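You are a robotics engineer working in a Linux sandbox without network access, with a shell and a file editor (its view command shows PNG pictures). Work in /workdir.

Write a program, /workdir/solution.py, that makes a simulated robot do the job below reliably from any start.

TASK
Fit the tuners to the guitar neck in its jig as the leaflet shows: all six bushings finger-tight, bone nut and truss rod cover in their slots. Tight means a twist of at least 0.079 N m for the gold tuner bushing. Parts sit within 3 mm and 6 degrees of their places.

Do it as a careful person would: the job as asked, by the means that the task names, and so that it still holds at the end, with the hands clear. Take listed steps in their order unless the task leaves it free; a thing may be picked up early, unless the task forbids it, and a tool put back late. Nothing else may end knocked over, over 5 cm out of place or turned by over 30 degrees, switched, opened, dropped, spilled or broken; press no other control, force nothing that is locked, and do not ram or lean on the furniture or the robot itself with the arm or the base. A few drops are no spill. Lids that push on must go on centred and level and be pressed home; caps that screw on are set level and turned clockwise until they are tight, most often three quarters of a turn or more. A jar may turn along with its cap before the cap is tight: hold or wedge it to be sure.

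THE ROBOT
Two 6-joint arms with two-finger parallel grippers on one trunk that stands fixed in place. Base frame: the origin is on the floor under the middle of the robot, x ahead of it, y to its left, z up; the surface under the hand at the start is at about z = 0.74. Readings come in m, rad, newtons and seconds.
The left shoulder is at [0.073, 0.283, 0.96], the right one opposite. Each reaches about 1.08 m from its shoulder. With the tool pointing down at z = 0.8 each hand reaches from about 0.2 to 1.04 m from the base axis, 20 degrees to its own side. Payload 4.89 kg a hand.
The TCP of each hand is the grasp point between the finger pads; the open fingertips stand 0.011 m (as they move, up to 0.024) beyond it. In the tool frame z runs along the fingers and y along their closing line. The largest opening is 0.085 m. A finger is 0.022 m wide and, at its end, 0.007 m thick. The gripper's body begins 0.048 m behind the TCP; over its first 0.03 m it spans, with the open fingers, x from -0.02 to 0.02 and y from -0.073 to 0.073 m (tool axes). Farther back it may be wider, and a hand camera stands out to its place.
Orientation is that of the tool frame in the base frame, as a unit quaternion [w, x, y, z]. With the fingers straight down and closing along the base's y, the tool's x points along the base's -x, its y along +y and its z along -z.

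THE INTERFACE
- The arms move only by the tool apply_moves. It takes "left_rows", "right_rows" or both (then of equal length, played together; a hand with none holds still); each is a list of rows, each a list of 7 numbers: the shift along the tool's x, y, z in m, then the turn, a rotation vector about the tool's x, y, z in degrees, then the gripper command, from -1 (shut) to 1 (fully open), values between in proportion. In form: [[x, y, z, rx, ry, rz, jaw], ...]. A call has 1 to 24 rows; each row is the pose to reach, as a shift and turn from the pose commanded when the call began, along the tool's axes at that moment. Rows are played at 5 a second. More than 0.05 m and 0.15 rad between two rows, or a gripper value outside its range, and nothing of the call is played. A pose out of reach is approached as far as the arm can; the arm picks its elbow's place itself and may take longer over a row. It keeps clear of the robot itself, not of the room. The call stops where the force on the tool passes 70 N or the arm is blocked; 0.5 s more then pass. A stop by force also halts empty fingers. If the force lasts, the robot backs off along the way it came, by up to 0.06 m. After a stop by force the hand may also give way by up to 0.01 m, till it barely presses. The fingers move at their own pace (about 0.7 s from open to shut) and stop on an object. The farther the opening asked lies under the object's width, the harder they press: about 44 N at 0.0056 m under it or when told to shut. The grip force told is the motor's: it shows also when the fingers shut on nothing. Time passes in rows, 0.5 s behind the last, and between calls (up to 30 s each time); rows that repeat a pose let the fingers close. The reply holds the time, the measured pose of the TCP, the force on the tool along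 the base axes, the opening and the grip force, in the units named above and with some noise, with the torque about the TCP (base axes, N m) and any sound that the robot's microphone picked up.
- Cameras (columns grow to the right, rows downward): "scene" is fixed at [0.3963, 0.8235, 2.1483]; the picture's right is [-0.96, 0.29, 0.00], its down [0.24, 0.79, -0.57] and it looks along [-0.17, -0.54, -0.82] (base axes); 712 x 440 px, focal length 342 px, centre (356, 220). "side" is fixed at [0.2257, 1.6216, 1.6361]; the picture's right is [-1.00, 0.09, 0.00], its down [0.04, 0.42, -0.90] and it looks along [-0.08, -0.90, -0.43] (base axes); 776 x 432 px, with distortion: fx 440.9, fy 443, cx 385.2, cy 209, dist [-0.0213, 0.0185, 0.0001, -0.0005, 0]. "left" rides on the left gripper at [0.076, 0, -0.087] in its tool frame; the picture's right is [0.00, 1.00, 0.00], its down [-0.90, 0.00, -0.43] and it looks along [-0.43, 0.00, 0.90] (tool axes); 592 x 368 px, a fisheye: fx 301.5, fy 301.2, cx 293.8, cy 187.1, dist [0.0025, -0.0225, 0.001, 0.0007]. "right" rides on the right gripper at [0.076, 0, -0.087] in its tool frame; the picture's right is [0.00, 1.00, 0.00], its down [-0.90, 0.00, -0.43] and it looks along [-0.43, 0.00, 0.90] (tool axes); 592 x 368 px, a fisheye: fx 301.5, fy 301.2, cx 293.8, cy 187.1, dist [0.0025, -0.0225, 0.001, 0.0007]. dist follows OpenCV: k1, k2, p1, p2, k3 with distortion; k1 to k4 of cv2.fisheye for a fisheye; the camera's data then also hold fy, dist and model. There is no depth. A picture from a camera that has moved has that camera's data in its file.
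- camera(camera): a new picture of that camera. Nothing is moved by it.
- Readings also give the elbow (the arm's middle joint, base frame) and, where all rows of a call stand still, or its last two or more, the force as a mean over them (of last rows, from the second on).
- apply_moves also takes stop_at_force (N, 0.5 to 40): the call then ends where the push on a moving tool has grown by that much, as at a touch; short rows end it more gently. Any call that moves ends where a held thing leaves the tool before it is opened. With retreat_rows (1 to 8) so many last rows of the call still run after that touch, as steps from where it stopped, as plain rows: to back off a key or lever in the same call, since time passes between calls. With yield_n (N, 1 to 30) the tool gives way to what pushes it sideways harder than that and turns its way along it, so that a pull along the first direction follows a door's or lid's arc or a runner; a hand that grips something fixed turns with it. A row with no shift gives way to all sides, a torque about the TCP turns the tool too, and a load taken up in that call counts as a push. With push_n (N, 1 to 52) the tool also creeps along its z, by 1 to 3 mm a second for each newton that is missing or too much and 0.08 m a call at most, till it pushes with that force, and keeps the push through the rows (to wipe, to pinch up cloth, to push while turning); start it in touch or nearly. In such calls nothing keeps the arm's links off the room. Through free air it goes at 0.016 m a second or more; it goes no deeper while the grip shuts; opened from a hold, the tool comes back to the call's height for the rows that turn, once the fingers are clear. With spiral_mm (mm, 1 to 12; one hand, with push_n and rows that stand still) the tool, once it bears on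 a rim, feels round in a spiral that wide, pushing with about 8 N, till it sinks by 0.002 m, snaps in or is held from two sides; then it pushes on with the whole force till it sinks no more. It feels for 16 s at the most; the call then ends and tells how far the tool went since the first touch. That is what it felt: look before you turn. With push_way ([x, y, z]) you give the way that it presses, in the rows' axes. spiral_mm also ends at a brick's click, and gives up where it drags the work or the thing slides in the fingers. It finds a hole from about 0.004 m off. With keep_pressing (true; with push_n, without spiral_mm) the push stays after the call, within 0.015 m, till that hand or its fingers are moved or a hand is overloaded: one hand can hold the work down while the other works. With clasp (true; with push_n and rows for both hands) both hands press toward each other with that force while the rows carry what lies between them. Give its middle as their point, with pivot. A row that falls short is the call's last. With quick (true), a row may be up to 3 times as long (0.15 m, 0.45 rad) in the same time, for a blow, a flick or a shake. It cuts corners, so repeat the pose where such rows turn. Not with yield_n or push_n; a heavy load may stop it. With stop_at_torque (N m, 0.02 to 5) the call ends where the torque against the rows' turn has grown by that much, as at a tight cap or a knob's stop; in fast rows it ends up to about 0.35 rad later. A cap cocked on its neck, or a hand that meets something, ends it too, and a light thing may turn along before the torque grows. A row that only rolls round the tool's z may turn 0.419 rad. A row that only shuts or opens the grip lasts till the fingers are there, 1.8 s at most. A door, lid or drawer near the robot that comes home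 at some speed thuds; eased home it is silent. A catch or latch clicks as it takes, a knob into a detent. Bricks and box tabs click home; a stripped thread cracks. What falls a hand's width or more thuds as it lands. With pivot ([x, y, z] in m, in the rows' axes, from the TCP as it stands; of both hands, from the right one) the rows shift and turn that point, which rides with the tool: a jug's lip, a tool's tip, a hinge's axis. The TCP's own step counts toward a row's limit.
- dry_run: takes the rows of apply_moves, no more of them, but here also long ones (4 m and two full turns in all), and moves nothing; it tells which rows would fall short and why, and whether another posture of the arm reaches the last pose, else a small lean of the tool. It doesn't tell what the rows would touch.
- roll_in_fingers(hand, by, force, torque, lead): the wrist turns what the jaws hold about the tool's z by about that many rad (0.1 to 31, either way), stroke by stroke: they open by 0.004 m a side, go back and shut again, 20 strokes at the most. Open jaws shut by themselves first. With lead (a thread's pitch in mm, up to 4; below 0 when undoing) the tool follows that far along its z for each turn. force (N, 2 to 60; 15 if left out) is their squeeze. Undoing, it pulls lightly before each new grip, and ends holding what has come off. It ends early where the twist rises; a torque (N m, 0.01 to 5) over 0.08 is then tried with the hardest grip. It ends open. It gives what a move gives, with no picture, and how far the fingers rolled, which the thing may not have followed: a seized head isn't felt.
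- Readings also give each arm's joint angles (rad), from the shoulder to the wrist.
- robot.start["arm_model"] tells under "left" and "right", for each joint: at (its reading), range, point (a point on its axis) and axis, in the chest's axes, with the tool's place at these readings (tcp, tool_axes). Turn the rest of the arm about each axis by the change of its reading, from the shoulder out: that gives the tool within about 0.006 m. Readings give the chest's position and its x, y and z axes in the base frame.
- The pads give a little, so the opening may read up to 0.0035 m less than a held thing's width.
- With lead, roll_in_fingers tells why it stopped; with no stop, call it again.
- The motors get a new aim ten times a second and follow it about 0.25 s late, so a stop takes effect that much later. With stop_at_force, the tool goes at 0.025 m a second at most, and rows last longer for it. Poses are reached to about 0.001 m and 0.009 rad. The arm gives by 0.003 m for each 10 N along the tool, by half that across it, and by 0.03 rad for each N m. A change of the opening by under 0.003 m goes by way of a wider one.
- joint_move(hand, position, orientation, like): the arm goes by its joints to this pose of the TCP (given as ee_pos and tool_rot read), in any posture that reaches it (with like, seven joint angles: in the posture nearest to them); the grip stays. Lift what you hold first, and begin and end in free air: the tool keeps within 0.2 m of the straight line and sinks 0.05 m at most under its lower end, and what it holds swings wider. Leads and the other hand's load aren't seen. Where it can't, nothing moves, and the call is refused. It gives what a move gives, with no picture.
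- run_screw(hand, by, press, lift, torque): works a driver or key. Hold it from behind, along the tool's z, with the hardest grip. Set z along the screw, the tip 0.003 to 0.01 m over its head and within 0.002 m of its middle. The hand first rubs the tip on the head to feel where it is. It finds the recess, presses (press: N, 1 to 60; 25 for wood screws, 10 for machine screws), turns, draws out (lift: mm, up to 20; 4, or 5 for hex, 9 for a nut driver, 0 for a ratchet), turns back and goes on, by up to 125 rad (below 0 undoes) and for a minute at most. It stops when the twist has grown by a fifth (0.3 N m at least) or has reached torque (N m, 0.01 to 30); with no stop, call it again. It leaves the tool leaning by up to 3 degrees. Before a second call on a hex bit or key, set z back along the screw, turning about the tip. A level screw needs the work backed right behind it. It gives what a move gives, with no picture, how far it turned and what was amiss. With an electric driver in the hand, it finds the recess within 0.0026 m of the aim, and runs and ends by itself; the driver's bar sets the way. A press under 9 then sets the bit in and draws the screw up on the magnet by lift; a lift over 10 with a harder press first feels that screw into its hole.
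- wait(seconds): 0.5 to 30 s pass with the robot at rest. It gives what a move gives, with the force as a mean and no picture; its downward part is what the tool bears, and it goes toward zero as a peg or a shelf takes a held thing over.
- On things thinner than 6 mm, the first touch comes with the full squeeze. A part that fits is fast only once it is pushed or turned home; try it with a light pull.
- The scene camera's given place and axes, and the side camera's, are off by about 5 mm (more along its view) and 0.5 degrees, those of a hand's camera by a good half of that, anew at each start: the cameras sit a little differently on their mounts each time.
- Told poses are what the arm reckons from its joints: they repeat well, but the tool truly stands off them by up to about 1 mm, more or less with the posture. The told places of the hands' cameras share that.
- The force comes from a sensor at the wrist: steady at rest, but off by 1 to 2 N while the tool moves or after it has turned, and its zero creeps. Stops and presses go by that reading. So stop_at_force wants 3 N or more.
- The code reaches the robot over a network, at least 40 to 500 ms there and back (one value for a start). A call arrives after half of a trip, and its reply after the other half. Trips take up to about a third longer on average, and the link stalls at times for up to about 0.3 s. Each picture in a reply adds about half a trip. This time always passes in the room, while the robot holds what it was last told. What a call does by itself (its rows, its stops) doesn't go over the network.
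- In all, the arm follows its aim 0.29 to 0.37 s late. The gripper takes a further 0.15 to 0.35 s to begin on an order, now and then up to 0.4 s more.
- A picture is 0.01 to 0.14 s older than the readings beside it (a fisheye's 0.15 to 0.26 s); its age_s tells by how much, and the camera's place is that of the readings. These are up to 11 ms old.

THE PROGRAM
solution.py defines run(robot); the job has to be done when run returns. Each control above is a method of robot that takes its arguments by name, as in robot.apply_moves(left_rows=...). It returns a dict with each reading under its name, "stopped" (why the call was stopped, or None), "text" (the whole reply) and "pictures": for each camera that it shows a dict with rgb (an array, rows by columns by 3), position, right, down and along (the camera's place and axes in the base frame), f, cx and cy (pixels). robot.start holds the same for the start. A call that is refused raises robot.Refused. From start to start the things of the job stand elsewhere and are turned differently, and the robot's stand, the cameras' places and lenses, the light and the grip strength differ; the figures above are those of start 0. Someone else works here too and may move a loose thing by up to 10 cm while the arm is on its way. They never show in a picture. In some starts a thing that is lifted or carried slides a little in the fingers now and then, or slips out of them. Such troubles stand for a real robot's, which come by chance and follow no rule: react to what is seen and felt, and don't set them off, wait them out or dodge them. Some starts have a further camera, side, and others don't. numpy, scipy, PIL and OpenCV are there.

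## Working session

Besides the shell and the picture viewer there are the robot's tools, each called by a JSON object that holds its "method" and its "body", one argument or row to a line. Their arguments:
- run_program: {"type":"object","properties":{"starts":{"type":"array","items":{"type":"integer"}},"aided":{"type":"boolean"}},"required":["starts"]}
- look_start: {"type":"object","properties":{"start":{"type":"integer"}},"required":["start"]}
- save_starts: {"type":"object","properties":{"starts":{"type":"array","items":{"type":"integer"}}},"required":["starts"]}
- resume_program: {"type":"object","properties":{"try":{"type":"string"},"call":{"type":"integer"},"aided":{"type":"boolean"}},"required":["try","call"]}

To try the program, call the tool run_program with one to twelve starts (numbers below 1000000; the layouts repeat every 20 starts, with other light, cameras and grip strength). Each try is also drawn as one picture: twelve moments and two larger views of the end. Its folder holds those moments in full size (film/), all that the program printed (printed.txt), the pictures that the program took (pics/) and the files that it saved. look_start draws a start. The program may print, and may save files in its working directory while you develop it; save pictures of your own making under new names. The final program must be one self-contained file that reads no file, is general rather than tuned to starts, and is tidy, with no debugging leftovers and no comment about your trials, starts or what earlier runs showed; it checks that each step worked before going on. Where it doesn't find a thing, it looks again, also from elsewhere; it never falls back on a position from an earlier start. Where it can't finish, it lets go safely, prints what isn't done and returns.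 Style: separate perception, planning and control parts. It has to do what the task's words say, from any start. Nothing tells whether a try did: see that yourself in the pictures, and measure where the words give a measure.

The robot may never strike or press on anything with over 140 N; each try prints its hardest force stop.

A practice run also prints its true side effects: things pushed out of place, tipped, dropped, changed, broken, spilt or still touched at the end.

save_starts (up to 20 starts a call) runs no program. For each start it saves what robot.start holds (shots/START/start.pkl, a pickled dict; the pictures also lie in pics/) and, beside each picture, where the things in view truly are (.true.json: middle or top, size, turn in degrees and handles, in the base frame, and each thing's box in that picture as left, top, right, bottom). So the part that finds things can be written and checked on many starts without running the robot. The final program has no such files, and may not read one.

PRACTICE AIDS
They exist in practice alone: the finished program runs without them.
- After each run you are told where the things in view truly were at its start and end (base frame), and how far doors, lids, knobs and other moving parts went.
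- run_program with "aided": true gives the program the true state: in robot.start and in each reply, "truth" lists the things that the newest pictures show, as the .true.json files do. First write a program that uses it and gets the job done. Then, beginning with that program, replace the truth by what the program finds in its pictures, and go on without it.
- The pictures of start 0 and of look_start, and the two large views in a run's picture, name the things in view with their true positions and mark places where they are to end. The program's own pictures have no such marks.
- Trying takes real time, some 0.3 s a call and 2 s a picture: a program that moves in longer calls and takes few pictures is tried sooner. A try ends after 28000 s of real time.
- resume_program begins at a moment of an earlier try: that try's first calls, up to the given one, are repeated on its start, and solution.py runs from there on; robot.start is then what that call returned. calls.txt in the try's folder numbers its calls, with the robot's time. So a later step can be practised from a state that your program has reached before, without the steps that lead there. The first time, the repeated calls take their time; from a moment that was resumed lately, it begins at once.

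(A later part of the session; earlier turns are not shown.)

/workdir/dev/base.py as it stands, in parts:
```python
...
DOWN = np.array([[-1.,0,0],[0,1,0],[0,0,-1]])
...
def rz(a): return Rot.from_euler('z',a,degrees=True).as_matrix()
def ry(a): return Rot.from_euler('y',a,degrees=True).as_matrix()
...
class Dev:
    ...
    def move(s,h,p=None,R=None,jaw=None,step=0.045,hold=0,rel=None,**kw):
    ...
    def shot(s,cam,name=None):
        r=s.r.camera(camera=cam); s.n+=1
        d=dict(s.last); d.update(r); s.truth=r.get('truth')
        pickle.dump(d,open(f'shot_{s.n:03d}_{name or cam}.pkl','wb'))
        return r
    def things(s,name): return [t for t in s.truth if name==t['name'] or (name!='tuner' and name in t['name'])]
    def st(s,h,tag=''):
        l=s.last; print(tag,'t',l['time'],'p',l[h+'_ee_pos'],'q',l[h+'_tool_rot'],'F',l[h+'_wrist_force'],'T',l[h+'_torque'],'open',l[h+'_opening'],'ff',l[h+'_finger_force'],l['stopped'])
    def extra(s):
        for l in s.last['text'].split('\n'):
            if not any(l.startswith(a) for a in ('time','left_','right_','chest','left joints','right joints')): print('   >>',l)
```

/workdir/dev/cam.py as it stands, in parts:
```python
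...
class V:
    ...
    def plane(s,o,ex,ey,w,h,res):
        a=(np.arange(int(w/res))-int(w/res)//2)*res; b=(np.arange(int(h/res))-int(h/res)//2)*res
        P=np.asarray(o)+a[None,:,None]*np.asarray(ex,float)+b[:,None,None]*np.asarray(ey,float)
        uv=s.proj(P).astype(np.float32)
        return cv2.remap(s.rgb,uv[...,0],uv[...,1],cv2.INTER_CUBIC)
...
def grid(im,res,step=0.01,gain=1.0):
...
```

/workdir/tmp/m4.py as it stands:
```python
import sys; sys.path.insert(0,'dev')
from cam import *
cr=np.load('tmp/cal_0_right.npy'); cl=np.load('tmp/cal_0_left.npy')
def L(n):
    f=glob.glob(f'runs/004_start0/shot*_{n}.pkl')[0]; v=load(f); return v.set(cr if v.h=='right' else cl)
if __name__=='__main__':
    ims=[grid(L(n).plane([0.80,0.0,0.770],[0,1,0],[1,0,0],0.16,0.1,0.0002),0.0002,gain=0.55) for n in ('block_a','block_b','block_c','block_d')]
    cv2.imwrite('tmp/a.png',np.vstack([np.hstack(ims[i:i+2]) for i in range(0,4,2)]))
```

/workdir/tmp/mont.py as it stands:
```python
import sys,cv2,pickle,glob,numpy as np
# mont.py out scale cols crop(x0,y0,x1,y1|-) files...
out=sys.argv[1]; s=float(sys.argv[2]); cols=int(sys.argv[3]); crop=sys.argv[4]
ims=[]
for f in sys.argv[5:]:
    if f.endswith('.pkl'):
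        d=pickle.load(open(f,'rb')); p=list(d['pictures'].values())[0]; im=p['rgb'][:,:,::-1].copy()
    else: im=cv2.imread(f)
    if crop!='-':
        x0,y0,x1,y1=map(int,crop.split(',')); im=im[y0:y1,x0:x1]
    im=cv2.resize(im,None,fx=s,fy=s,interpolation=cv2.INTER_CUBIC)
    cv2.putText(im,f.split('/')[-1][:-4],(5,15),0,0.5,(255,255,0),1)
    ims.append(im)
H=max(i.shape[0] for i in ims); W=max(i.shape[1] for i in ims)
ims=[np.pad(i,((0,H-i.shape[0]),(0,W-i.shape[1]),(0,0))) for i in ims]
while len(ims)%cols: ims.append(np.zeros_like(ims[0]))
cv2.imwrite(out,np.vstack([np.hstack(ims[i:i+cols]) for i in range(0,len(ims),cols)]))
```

View /workdir/tmp/a.png

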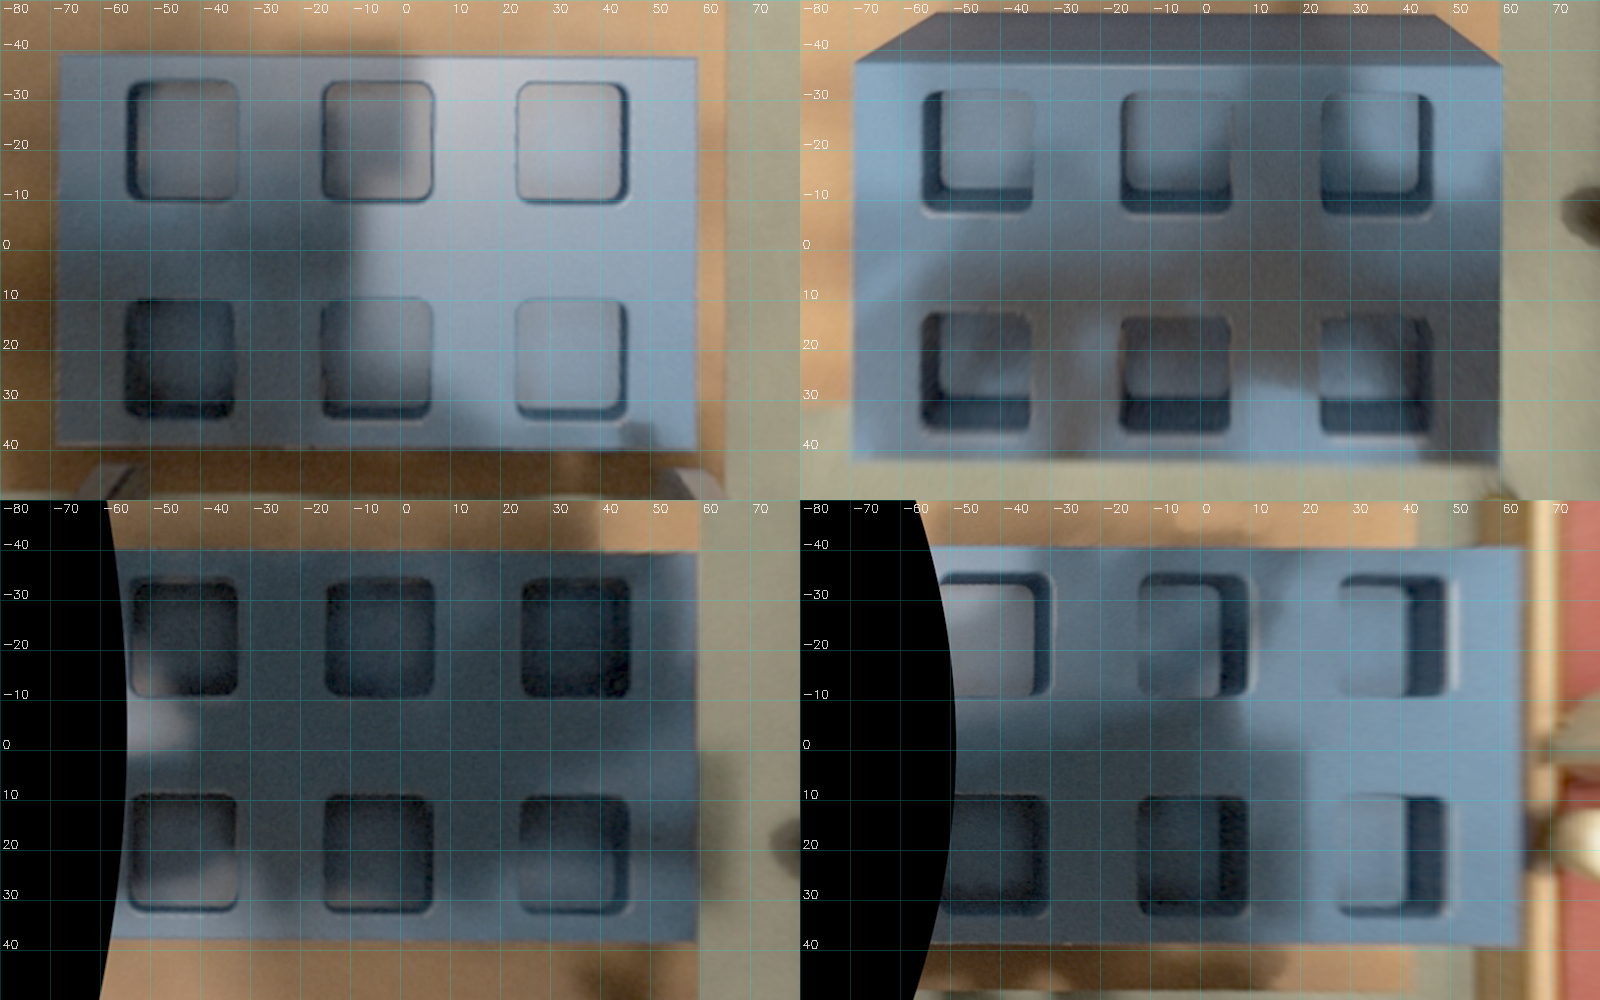

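```bash
cd /workdir; cat > tmp/m5.py <<'E'
import sys; sys.path.insert(0,'tmp')
from m4 import *
ims=[grid(L(n).plane([0.80,-0.006,0.7725],[0,1,0],[1,0,0],0.136,0.09,0.00017),0.00017,0.005,gain=0.55) for n in ('block_a','block_b','block_c','block_d')]
cv2.imwrite('tmp/a.png',np.vstack([np.hstack(ims[i:i+2]) for i in range(0,4,2)]))
# tuner: yaw 45, centre (0.641,0.307)
a=np.radians(45); ex=np.array([np.cos(a),np.sin(a),0]); ey=np.array([-np.sin(a),np.cos(a),0]); ez=np.array([0,0,1.])
c=np.array([0.641,0.307,0.74]); post=c+0.014*ey
ims=[grid(L('tuner_a').plane(post+0.011*ez-0.012*ey,ey,ex,0.064,0.045,0.00008),0.00008,0.005,gain=0.7),
 grid(L('tuner_c').plane(post+0.02*ez-0.012*ey,-ey,-ez,0.064,0.045,0.00008),0.00008,0.005,gain=0.5),
 grid(L('tuner_b').plane(post+0.02*ez,[0,-1,0],-ez,0.064,0.045,0.00008),0.00008,0.005,gain=0.6),
 grid(L('tuner_d').plane(post+0.02*ez,-ex,-ez,0.064,0.045,0.00008),0.00008,0.005,gain=0.5)]
cv2.imwrite('tmp/b.png',np.vstack([np.hstack(ims[i:i+2]) for i in range(0,4,2)]))
E
python3 tmp/m5.py
```

```text
(no output)
```

View /workdir/tmp/a.png

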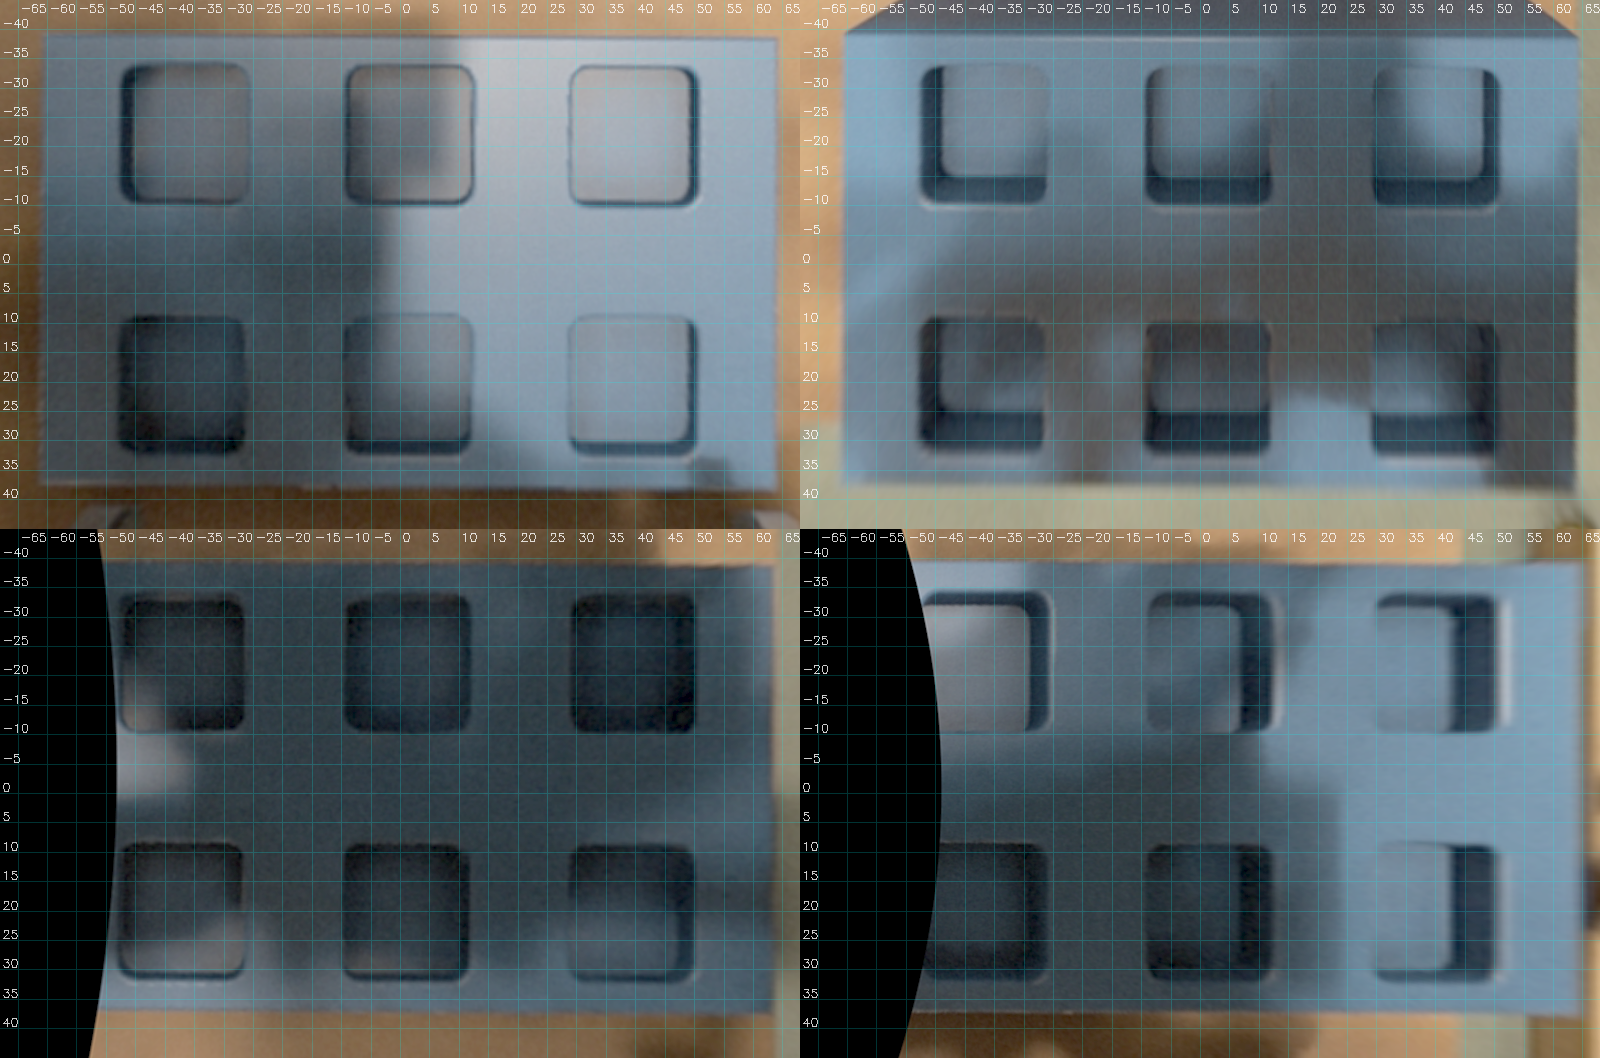

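View /workdir/tmp/b.png

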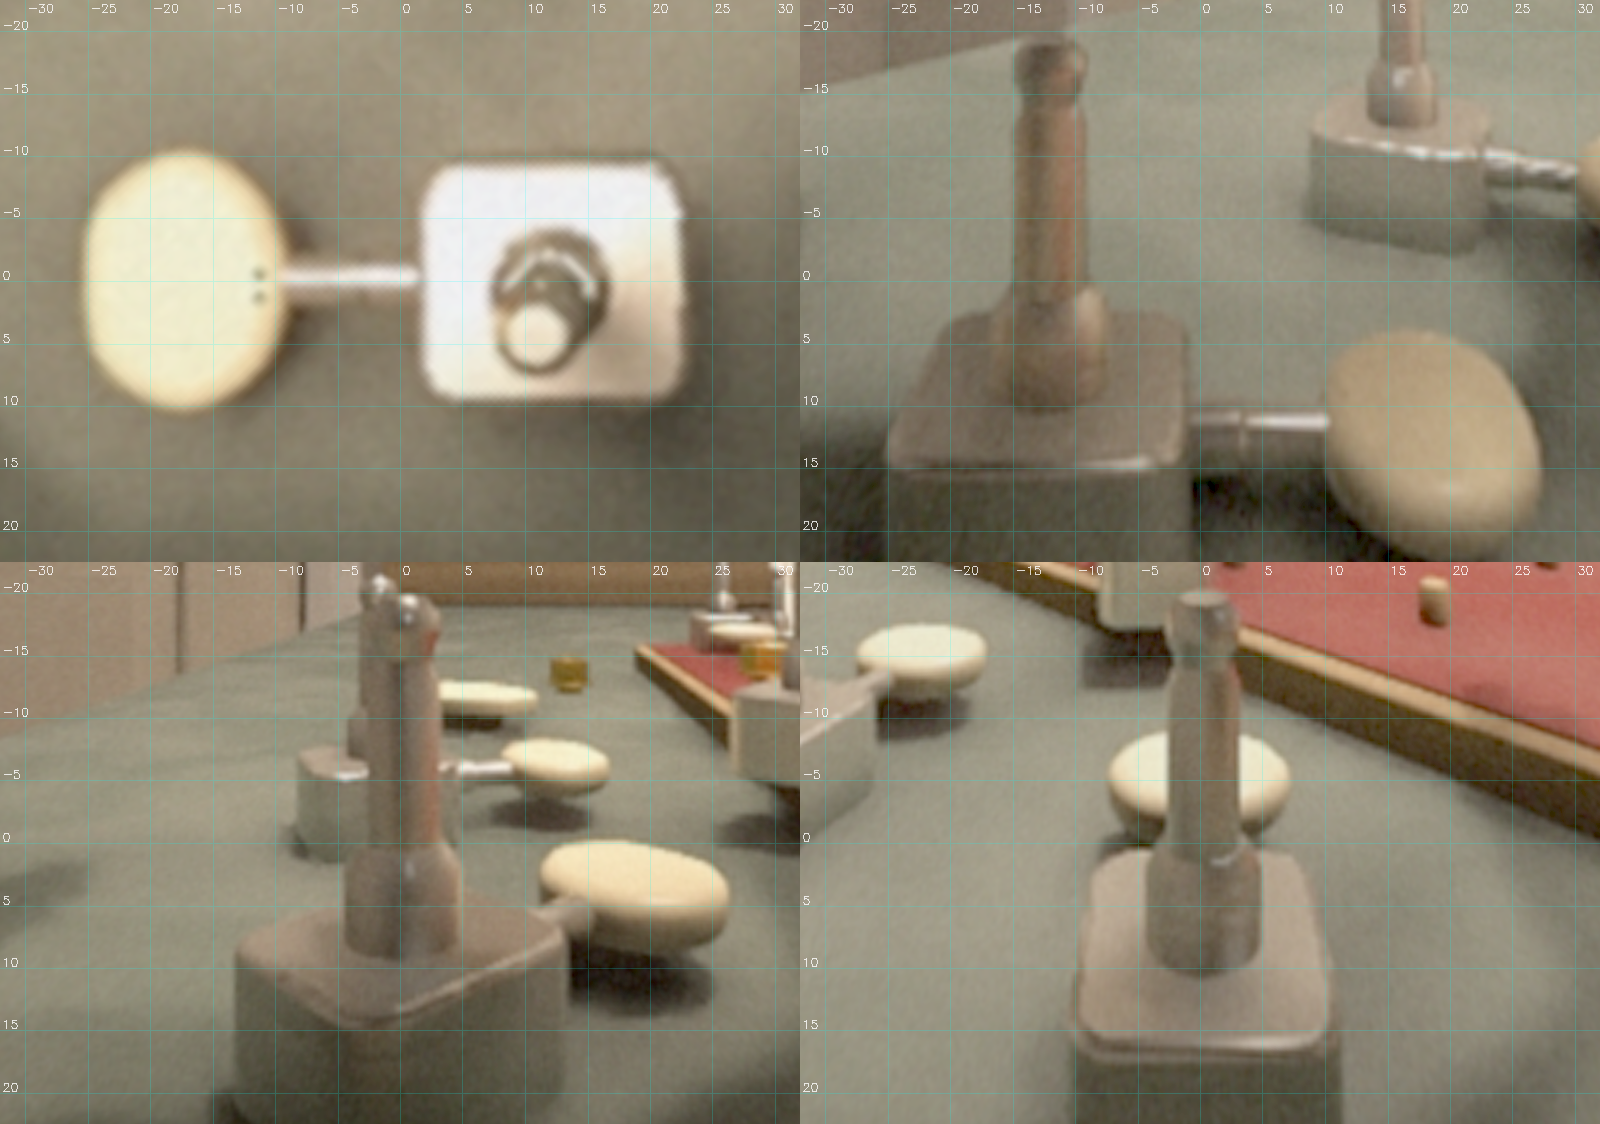

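```bash
cd /workdir; cat > tmp/m6.py <<'E'
import sys; sys.path.insert(0,'tmp')
from m4 import *
X,Y,Z=np.eye(3)
g=lambda n,o,a,b,w,h,r,st=0.002,gain=0.55: grid(L(n).plane(o,a,b,w,h,r),r,st,gain)
ims=[g('bush_a',[0.613,0.124,0.761],Y,X,0.026,0.02,0.00005),
g('bush_b',[0.613,0.124,0.755],Y,-Z,0.026,0.02,0.00005),
g('lying_a',[0.923,0.14,0.747],Y,X,0.026,0.02,0.00005)]
row=np.hstack(ims)
ims=[g('nut_a',[0.614,0.223,0.763],Y,X,0.052,0.02,0.0000666),g('nut_b',[0.611,0.223,0.757],Y,-Z,0.052,0.02,0.0000666)]
row2=np.hstack(ims)[:,:row.shape[1]]
a=np.radians(58); ex=np.array([np.cos(a),np.sin(a),0]); ey=np.array([-np.sin(a),np.cos(a),0])
ims=[g('cover_a',[0.787,0.319,0.749],ex,-ey,0.052,0.032,0.0000666),g('cover_b',[0.787,0.319,0.749],ex,-ey,0.052,0.032,0.0000666)]
row3=np.hstack(ims)[:,:row.shape[1]]
W=min(r.shape[1] for r in (row,row2,row3))
cv2.imwrite('tmp/a.png',np.vstack([r[:,:W] for r in (row,row2,row3)]))
a=np.radians(87.5); ex=np.array([np.cos(a),np.sin(a),0]); ey=np.array([-np.sin(a),np.cos(a),0]); c=np.array([0.6332,0.0024,0.778])
ims=[g('head_b',c-0.085*ex,ex,-ey,0.08,0.056,0.0001,0.005),g('head_c',c-0.085*ex+0.0*Z,ex,-ey,0.08,0.056,0.0001,0.005),
g('head_b',c-0.085*ex+0.008*Z,ex,-ey,0.08,0.056,0.0001,0.005),g('head_side',c-0.085*ex+0.0215*ey,ex,-Z,0.08,0.056,0.0001,0.005)]
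cv2.imwrite('tmp/b.png',np.vstack([np.hstack(ims[i:i+2]) for i in range(0,4,2)]))
E
python3 tmp/m6.py
```

```text
(no output)
```

View /workdir/tmp/a.png

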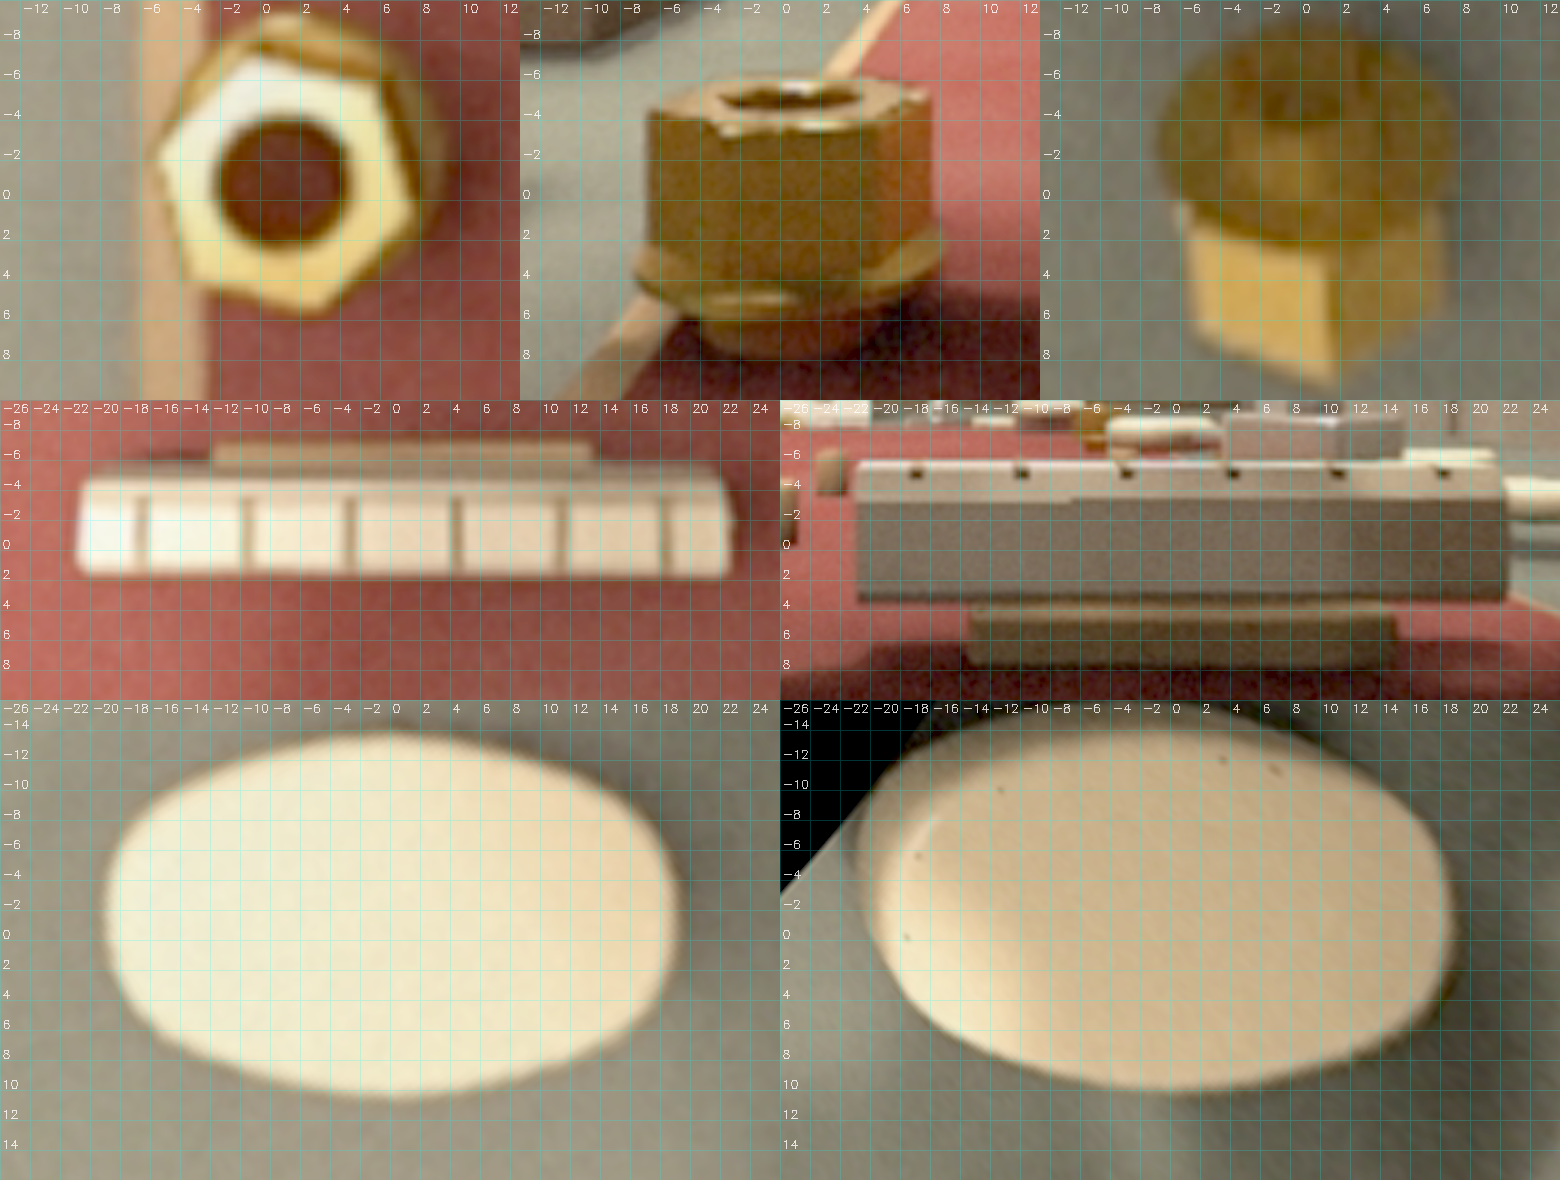

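View /workdir/tmp/b.png

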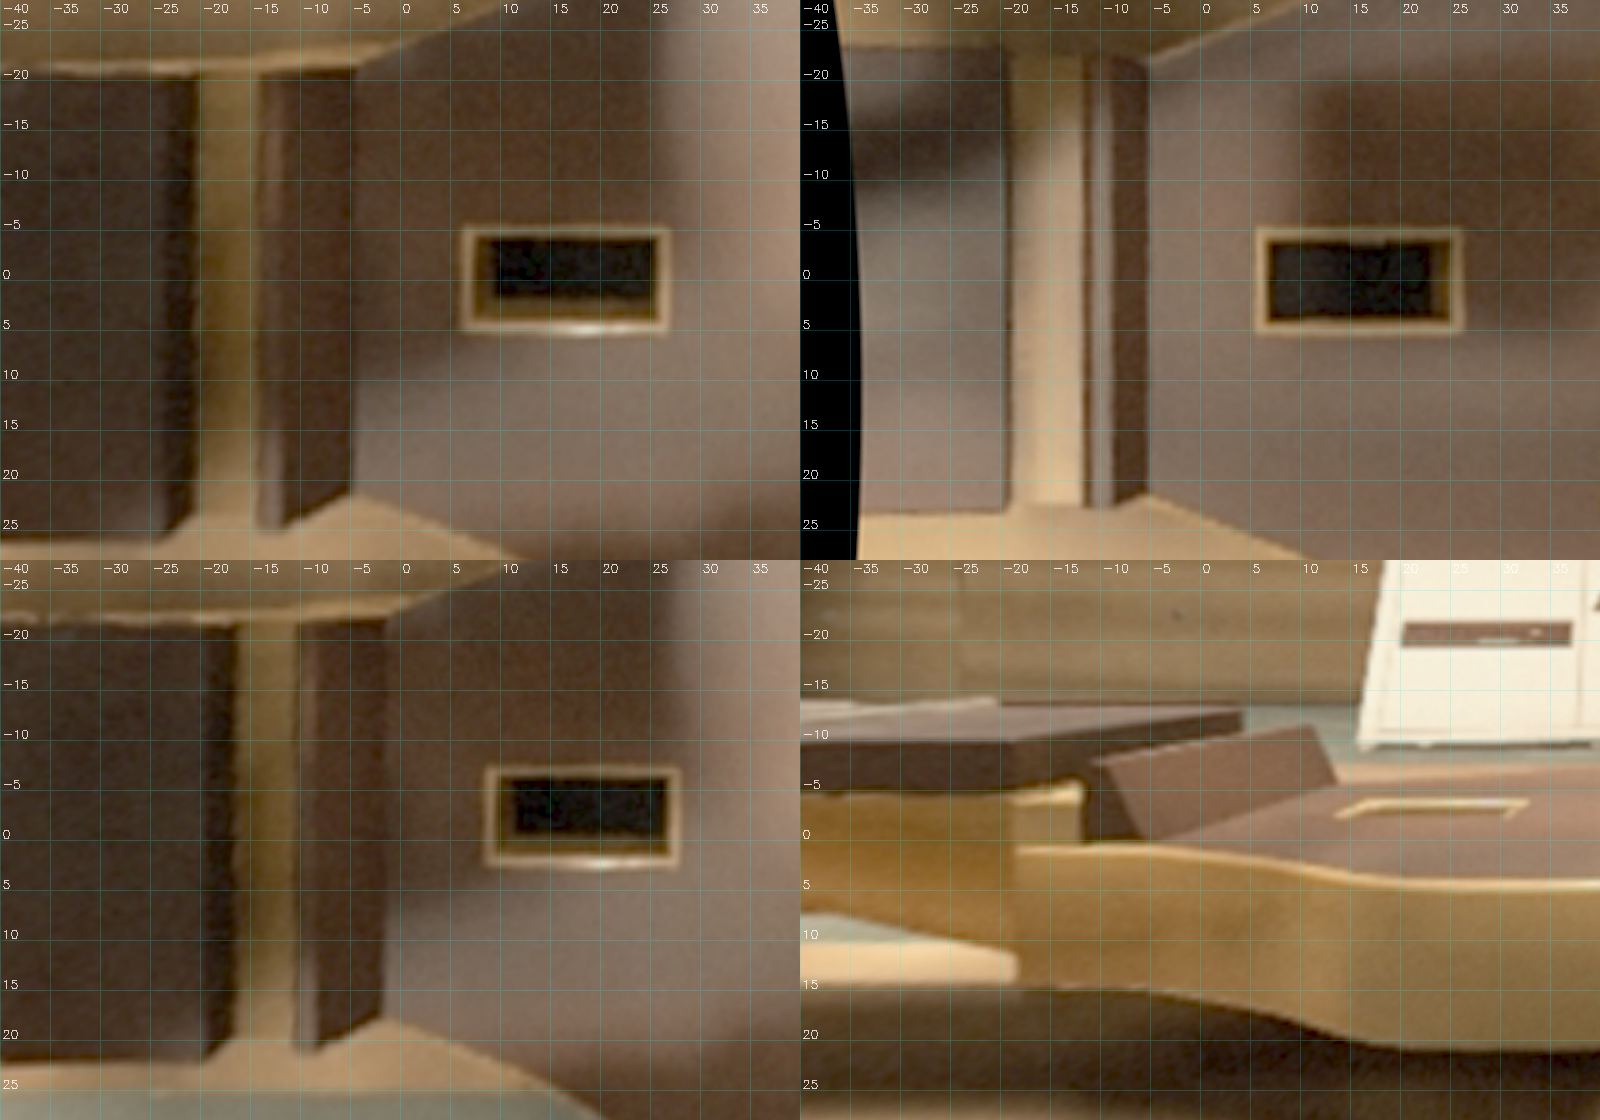

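```bash
cd /workdir; cat > dev/e4.py <<'E'
def J(w): return w/0.0425-1
def run(robot):
    d=Dev(robot); h='left'
    # fingertip reach
    d.move(h,[0.66,0.41,0.80],DOWN)
    for w in (0.085,0.06,0.04,0.028,0.02,0.012,0.0):
        d.move(h,[0.66,0.41,0.772],jaw=J(w),hold=4); d.st(h,'pre')
        if w in(0.085,0.04,0.02,0): d.shot(h,f'open{int(w*1000)}')
        d.move(h,[0.66,0.41,0.745],step=0.002,stop_at_force=3); d.st(h,f'w {w}')
        d.move(h,[0.66,0.41,0.772])
    # gripper outline seen by the other hand
    d.move(h,[0.6,0.3,0.95],DOWN,jaw=J(0.02)); d.move(h,[0.6,0.1,0.95],DOWN)
    R=rz(90)@ry(-60)@DOWN
    d.move('right',[0.6,-0.2,1.05],DOWN); d.move('right',[0.6,-0.07,1.06],R,hold=2)
    d.shot('right','grip_side')
    d.move(h,R=rz(90)@DOWN,hold=2); d.shot('right','grip_front20')
    d.move(h,jaw=1,hold=4); d.shot('right','grip_front85')
    d.move('right',[0.6,-0.3,1.05],R); d.move('right',[0.5,-0.45,1.0],DOWN)
    # tuner
    a=45; post=np.array([0.641,0.307,0.74])+rz(a)@[0,0.013,0]
    R=rz(a-90)@DOWN
    d.move(h,post+[0,0,0.08],R,jaw=J(0.04),hold=2); d.shot(h,'pre_t')
    d.move(h,post+[0,0,0.0295],step=0.015,hold=2); d.st(h)
    d.move(h,jaw=-1,hold=1); d.st(h,'shut'); d.shot(h,'grip_t')
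    d.move(h,rel=[0,0,0.1],step=0.025); d.st(h,'lift')
    pk=np.array([0.7995+0.021,-0.006,0.768])
    d.move(h,pk+[0,0,0.09],DOWN,hold=1); d.move(h,pk+[0,0,0.04],hold=2); d.st(h); d.shot(h,'over_t')
    d.move(h,pk+[0,0,0.025],step=0.001,stop_at_force=6); d.st(h,'down'); d.extra(); d.shot(h,'in_t')
    d.move(h,jaw=J(0.03),hold=1); d.st(h,'open')
    d.move(h,rel=[0,0,0.07],step=0.02,hold=1); d.shot(h,'done_t'); print(d.things('tuner'))
    # cover underside
    c=np.array([0.787,0.319,0.74]); R=rz(58)@DOWN
    d.move(h,c+[0,0,0.15],R,jaw=J(0.045)); d.move(h,c+[0,0,0.028],step=0.02,hold=2); d.move(h,jaw=-1,hold=1); d.st(h,'cover')
    d.move(h,c+[0,0,0.2],step=0.025,hold=1); d.shot(h,'cover_held')
    d.move(h,[0.6,0.1,1.0],DOWN,hold=1)
    R=rz(90)@ry(-70)@DOWN
    d.move('right',[0.6,-0.2,1.0],DOWN); d.move('right',[0.6,0.03,0.985],R,hold=2); d.shot('right','cover_under')
    d.move(h,R=rz(90)@DOWN,hold=2); d.shot('right','cover_under2')
E
cat dev/base.py dev/e4.py > solution.py
```

```text
(no output)
```

{"method": "run_program", "body": {
  "starts": [0],
  "aided": true
}}

```text
start 0: the program ran to its end; ended at 110 s after 62 calls; force stops 0; side effects: nk cover is still touched; picture: runs/006_start0/film.png
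truly, at the start (base frame, m): maple guitar neck middle [0.624, -0.249, 0.776], turned -92.0 degrees; tuner middle [0.641, 0.307, 0.76], turned 45.0 degrees; tuner middle [0.809, 0.119, 0.77], turned 60.0 degrees; tuner middle [0.708, 0.253, 0.77], turned 52.0 degrees; tuner middle [0.867, 0.233, 0.77], turned -90.0 degrees; tuner middle [0.702, 0.316, 0.76], turned 24.0 degrees; tuner middle [0.941, 0.206, 0.76], turned 135.0 degrees; slotted bone nut middle [0.614, 0.223, 0.758], turned 0.0 degrees; cream truss rod cover middle [0.787, 0.319, 0.745], turned 58.0 degrees; gold tuner bushing middle [0.99, 0.352, 0.745], turned -146.0 degrees; gold tuner bushing middle [0.613, 0.124, 0.755], turned -104.0 degrees; gold tuner bushing middle [0.793, 0.241, 0.755], turned 19.0 degrees; gold tuner bushing middle [0.847, 0.289, 0.745], turned -61.0 degrees; gold tuner bushing middle [0.923, 0.14, 0.747], turned 5.0 degrees; neck board middle [0.624, -0.255, 0.752], turned -92.0 degrees; tuner jig middle [0.8, -0.262, 0.768], turned -90.0 degrees
truly, at the end (base frame, m): maple guitar neck middle [0.624, -0.249, 0.776], turned -92.0 degrees; tuner middle [0.835, -0.006, 0.789], turned 90.0 degrees; tuner middle [0.809, 0.119, 0.77], turned 60.0 degrees; tuner middle [0.708, 0.253, 0.77], turned 52.0 degrees; tuner middle [0.867, 0.233, 0.77], turned -90.0 degrees; tuner middle [0.702, 0.316, 0.76], turned 24.0 degrees; tuner middle [0.941, 0.206, 0.76], turned 135.0 degrees; slotted bone nut middle [0.614, 0.223, 0.758], turned 0.0 degrees; cream truss rod cover middle [0.6, 0.1, 0.977], turned 90.0 degrees; gold tuner bushing middle [0.99, 0.352, 0.745], turned -146.0 degrees; gold tuner bushing middle [0.613, 0.124, 0.755], turned -104.0 degrees; gold tuner bushing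 middle [0.793, 0.241, 0.755], turned 19.0 degrees; gold tuner bushing middle [0.847, 0.289, 0.745], turned -61.0 degrees; gold tuner bushing middle [0.923, 0.14, 0.747], turned 5.0 degrees; gold tuner bushing middle [0.911, 0.083, 0.745], turned 106.0 degrees; red tuner board middle [0.75, 0.187, 0.749], turned -90.0 degrees
ol got
w 0.0 t 40.5 p [0.6603, 0.4102, 0.7637] q [0.0, 0.0, 1.0, 0.0] F [-0.3, -0.2, 1.4] T [0.03, -0.04, -0.01] open 0.0 ff 31.5 stopped in row 6 (left hand): the force on the tool changed by as much as was asked; the commanded pose now lies on the row's line, as far along as the tool got
 t 70.4 p [0.632, 0.3165, 0.7701] q [-0.001, 0.383, 0.924, 0.0] F [0.2, -2.4, 1.4] T [0.33, -0.01, 0.0] open 0.0406 ff 0.0 None
shut t 72.2 p [0.632, 0.3165, 0.7702] q [-0.001, 0.383, 0.924, 0.0] F [0.1, -2.4, 1.8] T [0.31, -0.01, 0.0] open 0.0199 ff 44.1 None
lift t 74.1 p [0.6314, 0.3165, 0.869] q [-0.001, 0.383, 0.924, 0.0] F [0.3, -2.9, 0.3] T [0.37, 0.02, -0.02] open 0.0199 ff 44.5 None
 t 78.6 p [0.8201, -0.0063, 0.8082] q [0.001, 0.0, 1.0, 0.0] F [0.2, -0.3, 0.6] T [0.04, 0.02, 0.0] open 0.0199 ff 44.2 None
stopped stopped in row 15 (left hand): the force on the tool changed by as much as was asked; the commanded pose now lies on the row's line, as far along as the tool got
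down t 82.6 p [0.8206, -0.0064, 0.7989] q [0.001, 0.0, 1.0, 0.0] F [0.1, -0.2, 0.9] T [0.02, -0.03, 0.01] open 0.0199 ff 43.9 stopped in row 15 (left hand): the force on the tool changed by as much as was asked; the commanded pose now lies on the row's line, as far along as the tool got
   >> stopped in row 15 (left hand): the force on the tool changed by as much as was asked; the commanded pose now lies on the row's line, as far along as the tool got
open t 84.5 p [0.8206, -0.0064, 0.7989] q [0.001, 0.0, 1.0, 0.0] F [0.0, -0.2, 0.0] T [0.03, 0.0, 0.0] open 0.0296 ff 0.0 None
[{'name': 'tuner', 'centre': [0.835, -0.006, 0.789], 'size': [0.02, 0.048, 0.04], 'yaw': 90.0, 'tilt': 0, 'foot_top_z': [0.769, 0.809]}, {'name': 'tuner', 'centre': [0.809, 0.119, 0.77], 'size': [0.02, 0.048, 0.04], 'yaw': 60.0, 'tilt': 0, 'foot_top_z': [0.75, 0.79]}, {'name': 'tuner', 'centre': [0.708, 0.253, 0.77], 'size': [0.02, 0.048, 0.04], 'yaw': 52.0, 'tilt': 0, 'foot_top_z': [0.75, 0.79]}, {'name': 'tuner', 'centre': [0.867, 0.233, 0.77], 'size': [0.02, 0.048, 0.04], 'yaw': -90.0, 'tilt': 0, 'foot_top_z': [0.75, 0.79]}, {'name': 'tuner', 'centre': [0.702, 0.316, 0.76], 'size': [0.02, 0.048, 0.04], 'yaw': 24.0, 'tilt': 0, 'foot_top_z': [0.74, 0.78]}, {'name': 'tuner', 'centre': [0.941, 0.206, 0.76], 'size': [0.02, 0.048, 0.04], 'yaw': 135.0, 'tilt': 0, 'foot_top_z': [0.74, 0.78]}]
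cover t 94.1 p [0.787, 0.3193, 0.7683] q [0.0, -0.483, 0.876, -0.001] F [-0.1, 3.0, -0.9] T [-0.36, 0.04, 0.01] open 0.0242 ff 43.5 None
```

```bash
cd /workdir; grep -v '^stopped' runs/006_start0/printed.txt | cut -c1-135 | head -16; D=runs/006_start0; ls $D/*.pkl | xargs -n1 basename | tr '\n' ' '; python3 tmp/mont.py tmp/a.png 0.9 3 - $D/shot_00[1-4]*.pkl $D/shot_00[89]*.pkl $D/shot_01[0-3]*.pkl $D/shot_01[45]*.pkl;  python3 tmp/mont.py tmp/b.png 1.4 2 - $D/shot_00[5-7]*.pkl
```

```text
pre t 3.8 p [0.6597, 0.4097, 0.7724] q [0.0, 0.0, 1.0, 0.0] F [-0.1, 0.0, 0.6] T [0.0, 0.0, 0.01] open 0.085 ff 0.0 None
w 0.085 t 7.5 p [0.6599, 0.4097, 0.7506] q [0.0, 0.0, 1.0, -0.001] F [0.1, 0.5, 0.4] T [-0.05, 0.01, 0.0] open 0.085 ff 0.0 stopped in 
pre t 11.0 p [0.6601, 0.41, 0.7722] q [0.0, 0.0, 1.0, 0.0] F [0.4, -0.1, -0.7] T [0.01, 0.05, -0.01] open 0.0605 ff 0.0 None
w 0.06 t 13.5 p [0.6602, 0.4101, 0.7586] q [0.0, 0.0, 1.0, -0.001] F [-0.4, 0.3, 1.4] T [-0.03, -0.06, 0.02] open 0.0605 ff 0.3 stopped
pre t 16.8 p [0.6601, 0.4101, 0.7721] q [0.0, 0.0, 1.0, 0.0] F [-0.4, -0.1, -0.2] T [0.02, -0.06, 0.02] open 0.0406 ff 0.0 None
w 0.04 t 19.1 p [0.6602, 0.4101, 0.7621] q [0.0, 0.0, 1.0, -0.001] F [-0.3, 0.0, 1.0] T [0.0, -0.03, -0.01] open 0.0406 ff 0.0 stopped 
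pre t 22.6 p [0.6603, 0.41, 0.772] q [0.0, 0.0, 1.0, 0.0] F [-0.2, 0.2, 0.1] T [-0.03, -0.01, -0.01] open 0.0285 ff 0.0 None
w 0.028 t 24.6 p [0.6602, 0.4098, 0.7637] q [0.0, 0.0, 1.0, 0.0] F [0.2, -0.2, 1.0] T [0.05, 0.0, -0.01] open 0.0285 ff 0.0 stopped in 
pre t 27.7 p [0.6592, 0.4102, 0.772] q [0.001, 0.0, 1.0, 0.0] F [0.2, -0.4, -0.2] T [0.06, 0.02, -0.02] open 0.0203 ff 0.1 None
w 0.02 t 29.9 p [0.6592, 0.41, 0.7641] q [0.0, 0.0, 1.0, 0.0] F [0.2, 0.2, 1.2] T [-0.03, 0.01, 0.0] open 0.0203 ff 0.0 stopped in row 
pre t 33.1 p [0.6601, 0.41, 0.7722] q [0.001, 0.0, 1.0, 0.0] F [-0.3, 0.1, 0.1] T [0.0, -0.03, 0.01] open 0.0125 ff 0.0 None
w 0.012 t 35.1 p [0.66, 0.4098, 0.7644] q [0.0, 0.0, 1.0, 0.0] F [0.0, 0.2, 1.2] T [-0.05, -0.02, 0.0] open 0.0125 ff 0.0 stopped in ro
pre t 38.4 p [0.66, 0.41, 0.7714] q [0.001, 0.0, 1.0, 0.0] F [-0.1, 0.4, -0.2] T [-0.06, -0.02, 0.0] open 0.0 ff 31.4 None
w 0.0 t 40.5 p [0.6603, 0.4102, 0.7637] q [0.0, 0.0, 1.0, 0.0] F [-0.3, -0.2, 1.4] T [0.03, -0.04, -0.01] open 0.0 ff 31.5 stopped in r
 t 70.4 p [0.632, 0.3165, 0.7701] q [-0.001, 0.383, 0.924, 0.0] F [0.2, -2.4, 1.4] T [0.33, -0.01, 0.0] open 0.0406 ff 0.0 None
shut t 72.2 p [0.632, 0.3165, 0.7702] q [-0.001, 0.383, 0.924, 0.0] F [0.1, -2.4, 1.8] T [0.31, -0.01, 0.0] open 0.0199 ff 44.1 None
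shot_001_open85.pkl shot_002_open40.pkl shot_003_open20.pkl shot_004_open0.pkl shot_005_grip_side.pkl shot_006_grip_front20.pkl shot_007_grip_front85.pkl shot_008_pre_t.pkl shot_009_grip_t.pkl shot_010_over_t.pkl shot_011_in_t.pkl shot_012_done_t.pkl shot_013_cover_held.pkl shot_014_cover_under.pkl shot_015_cover_under2.pkl 
```

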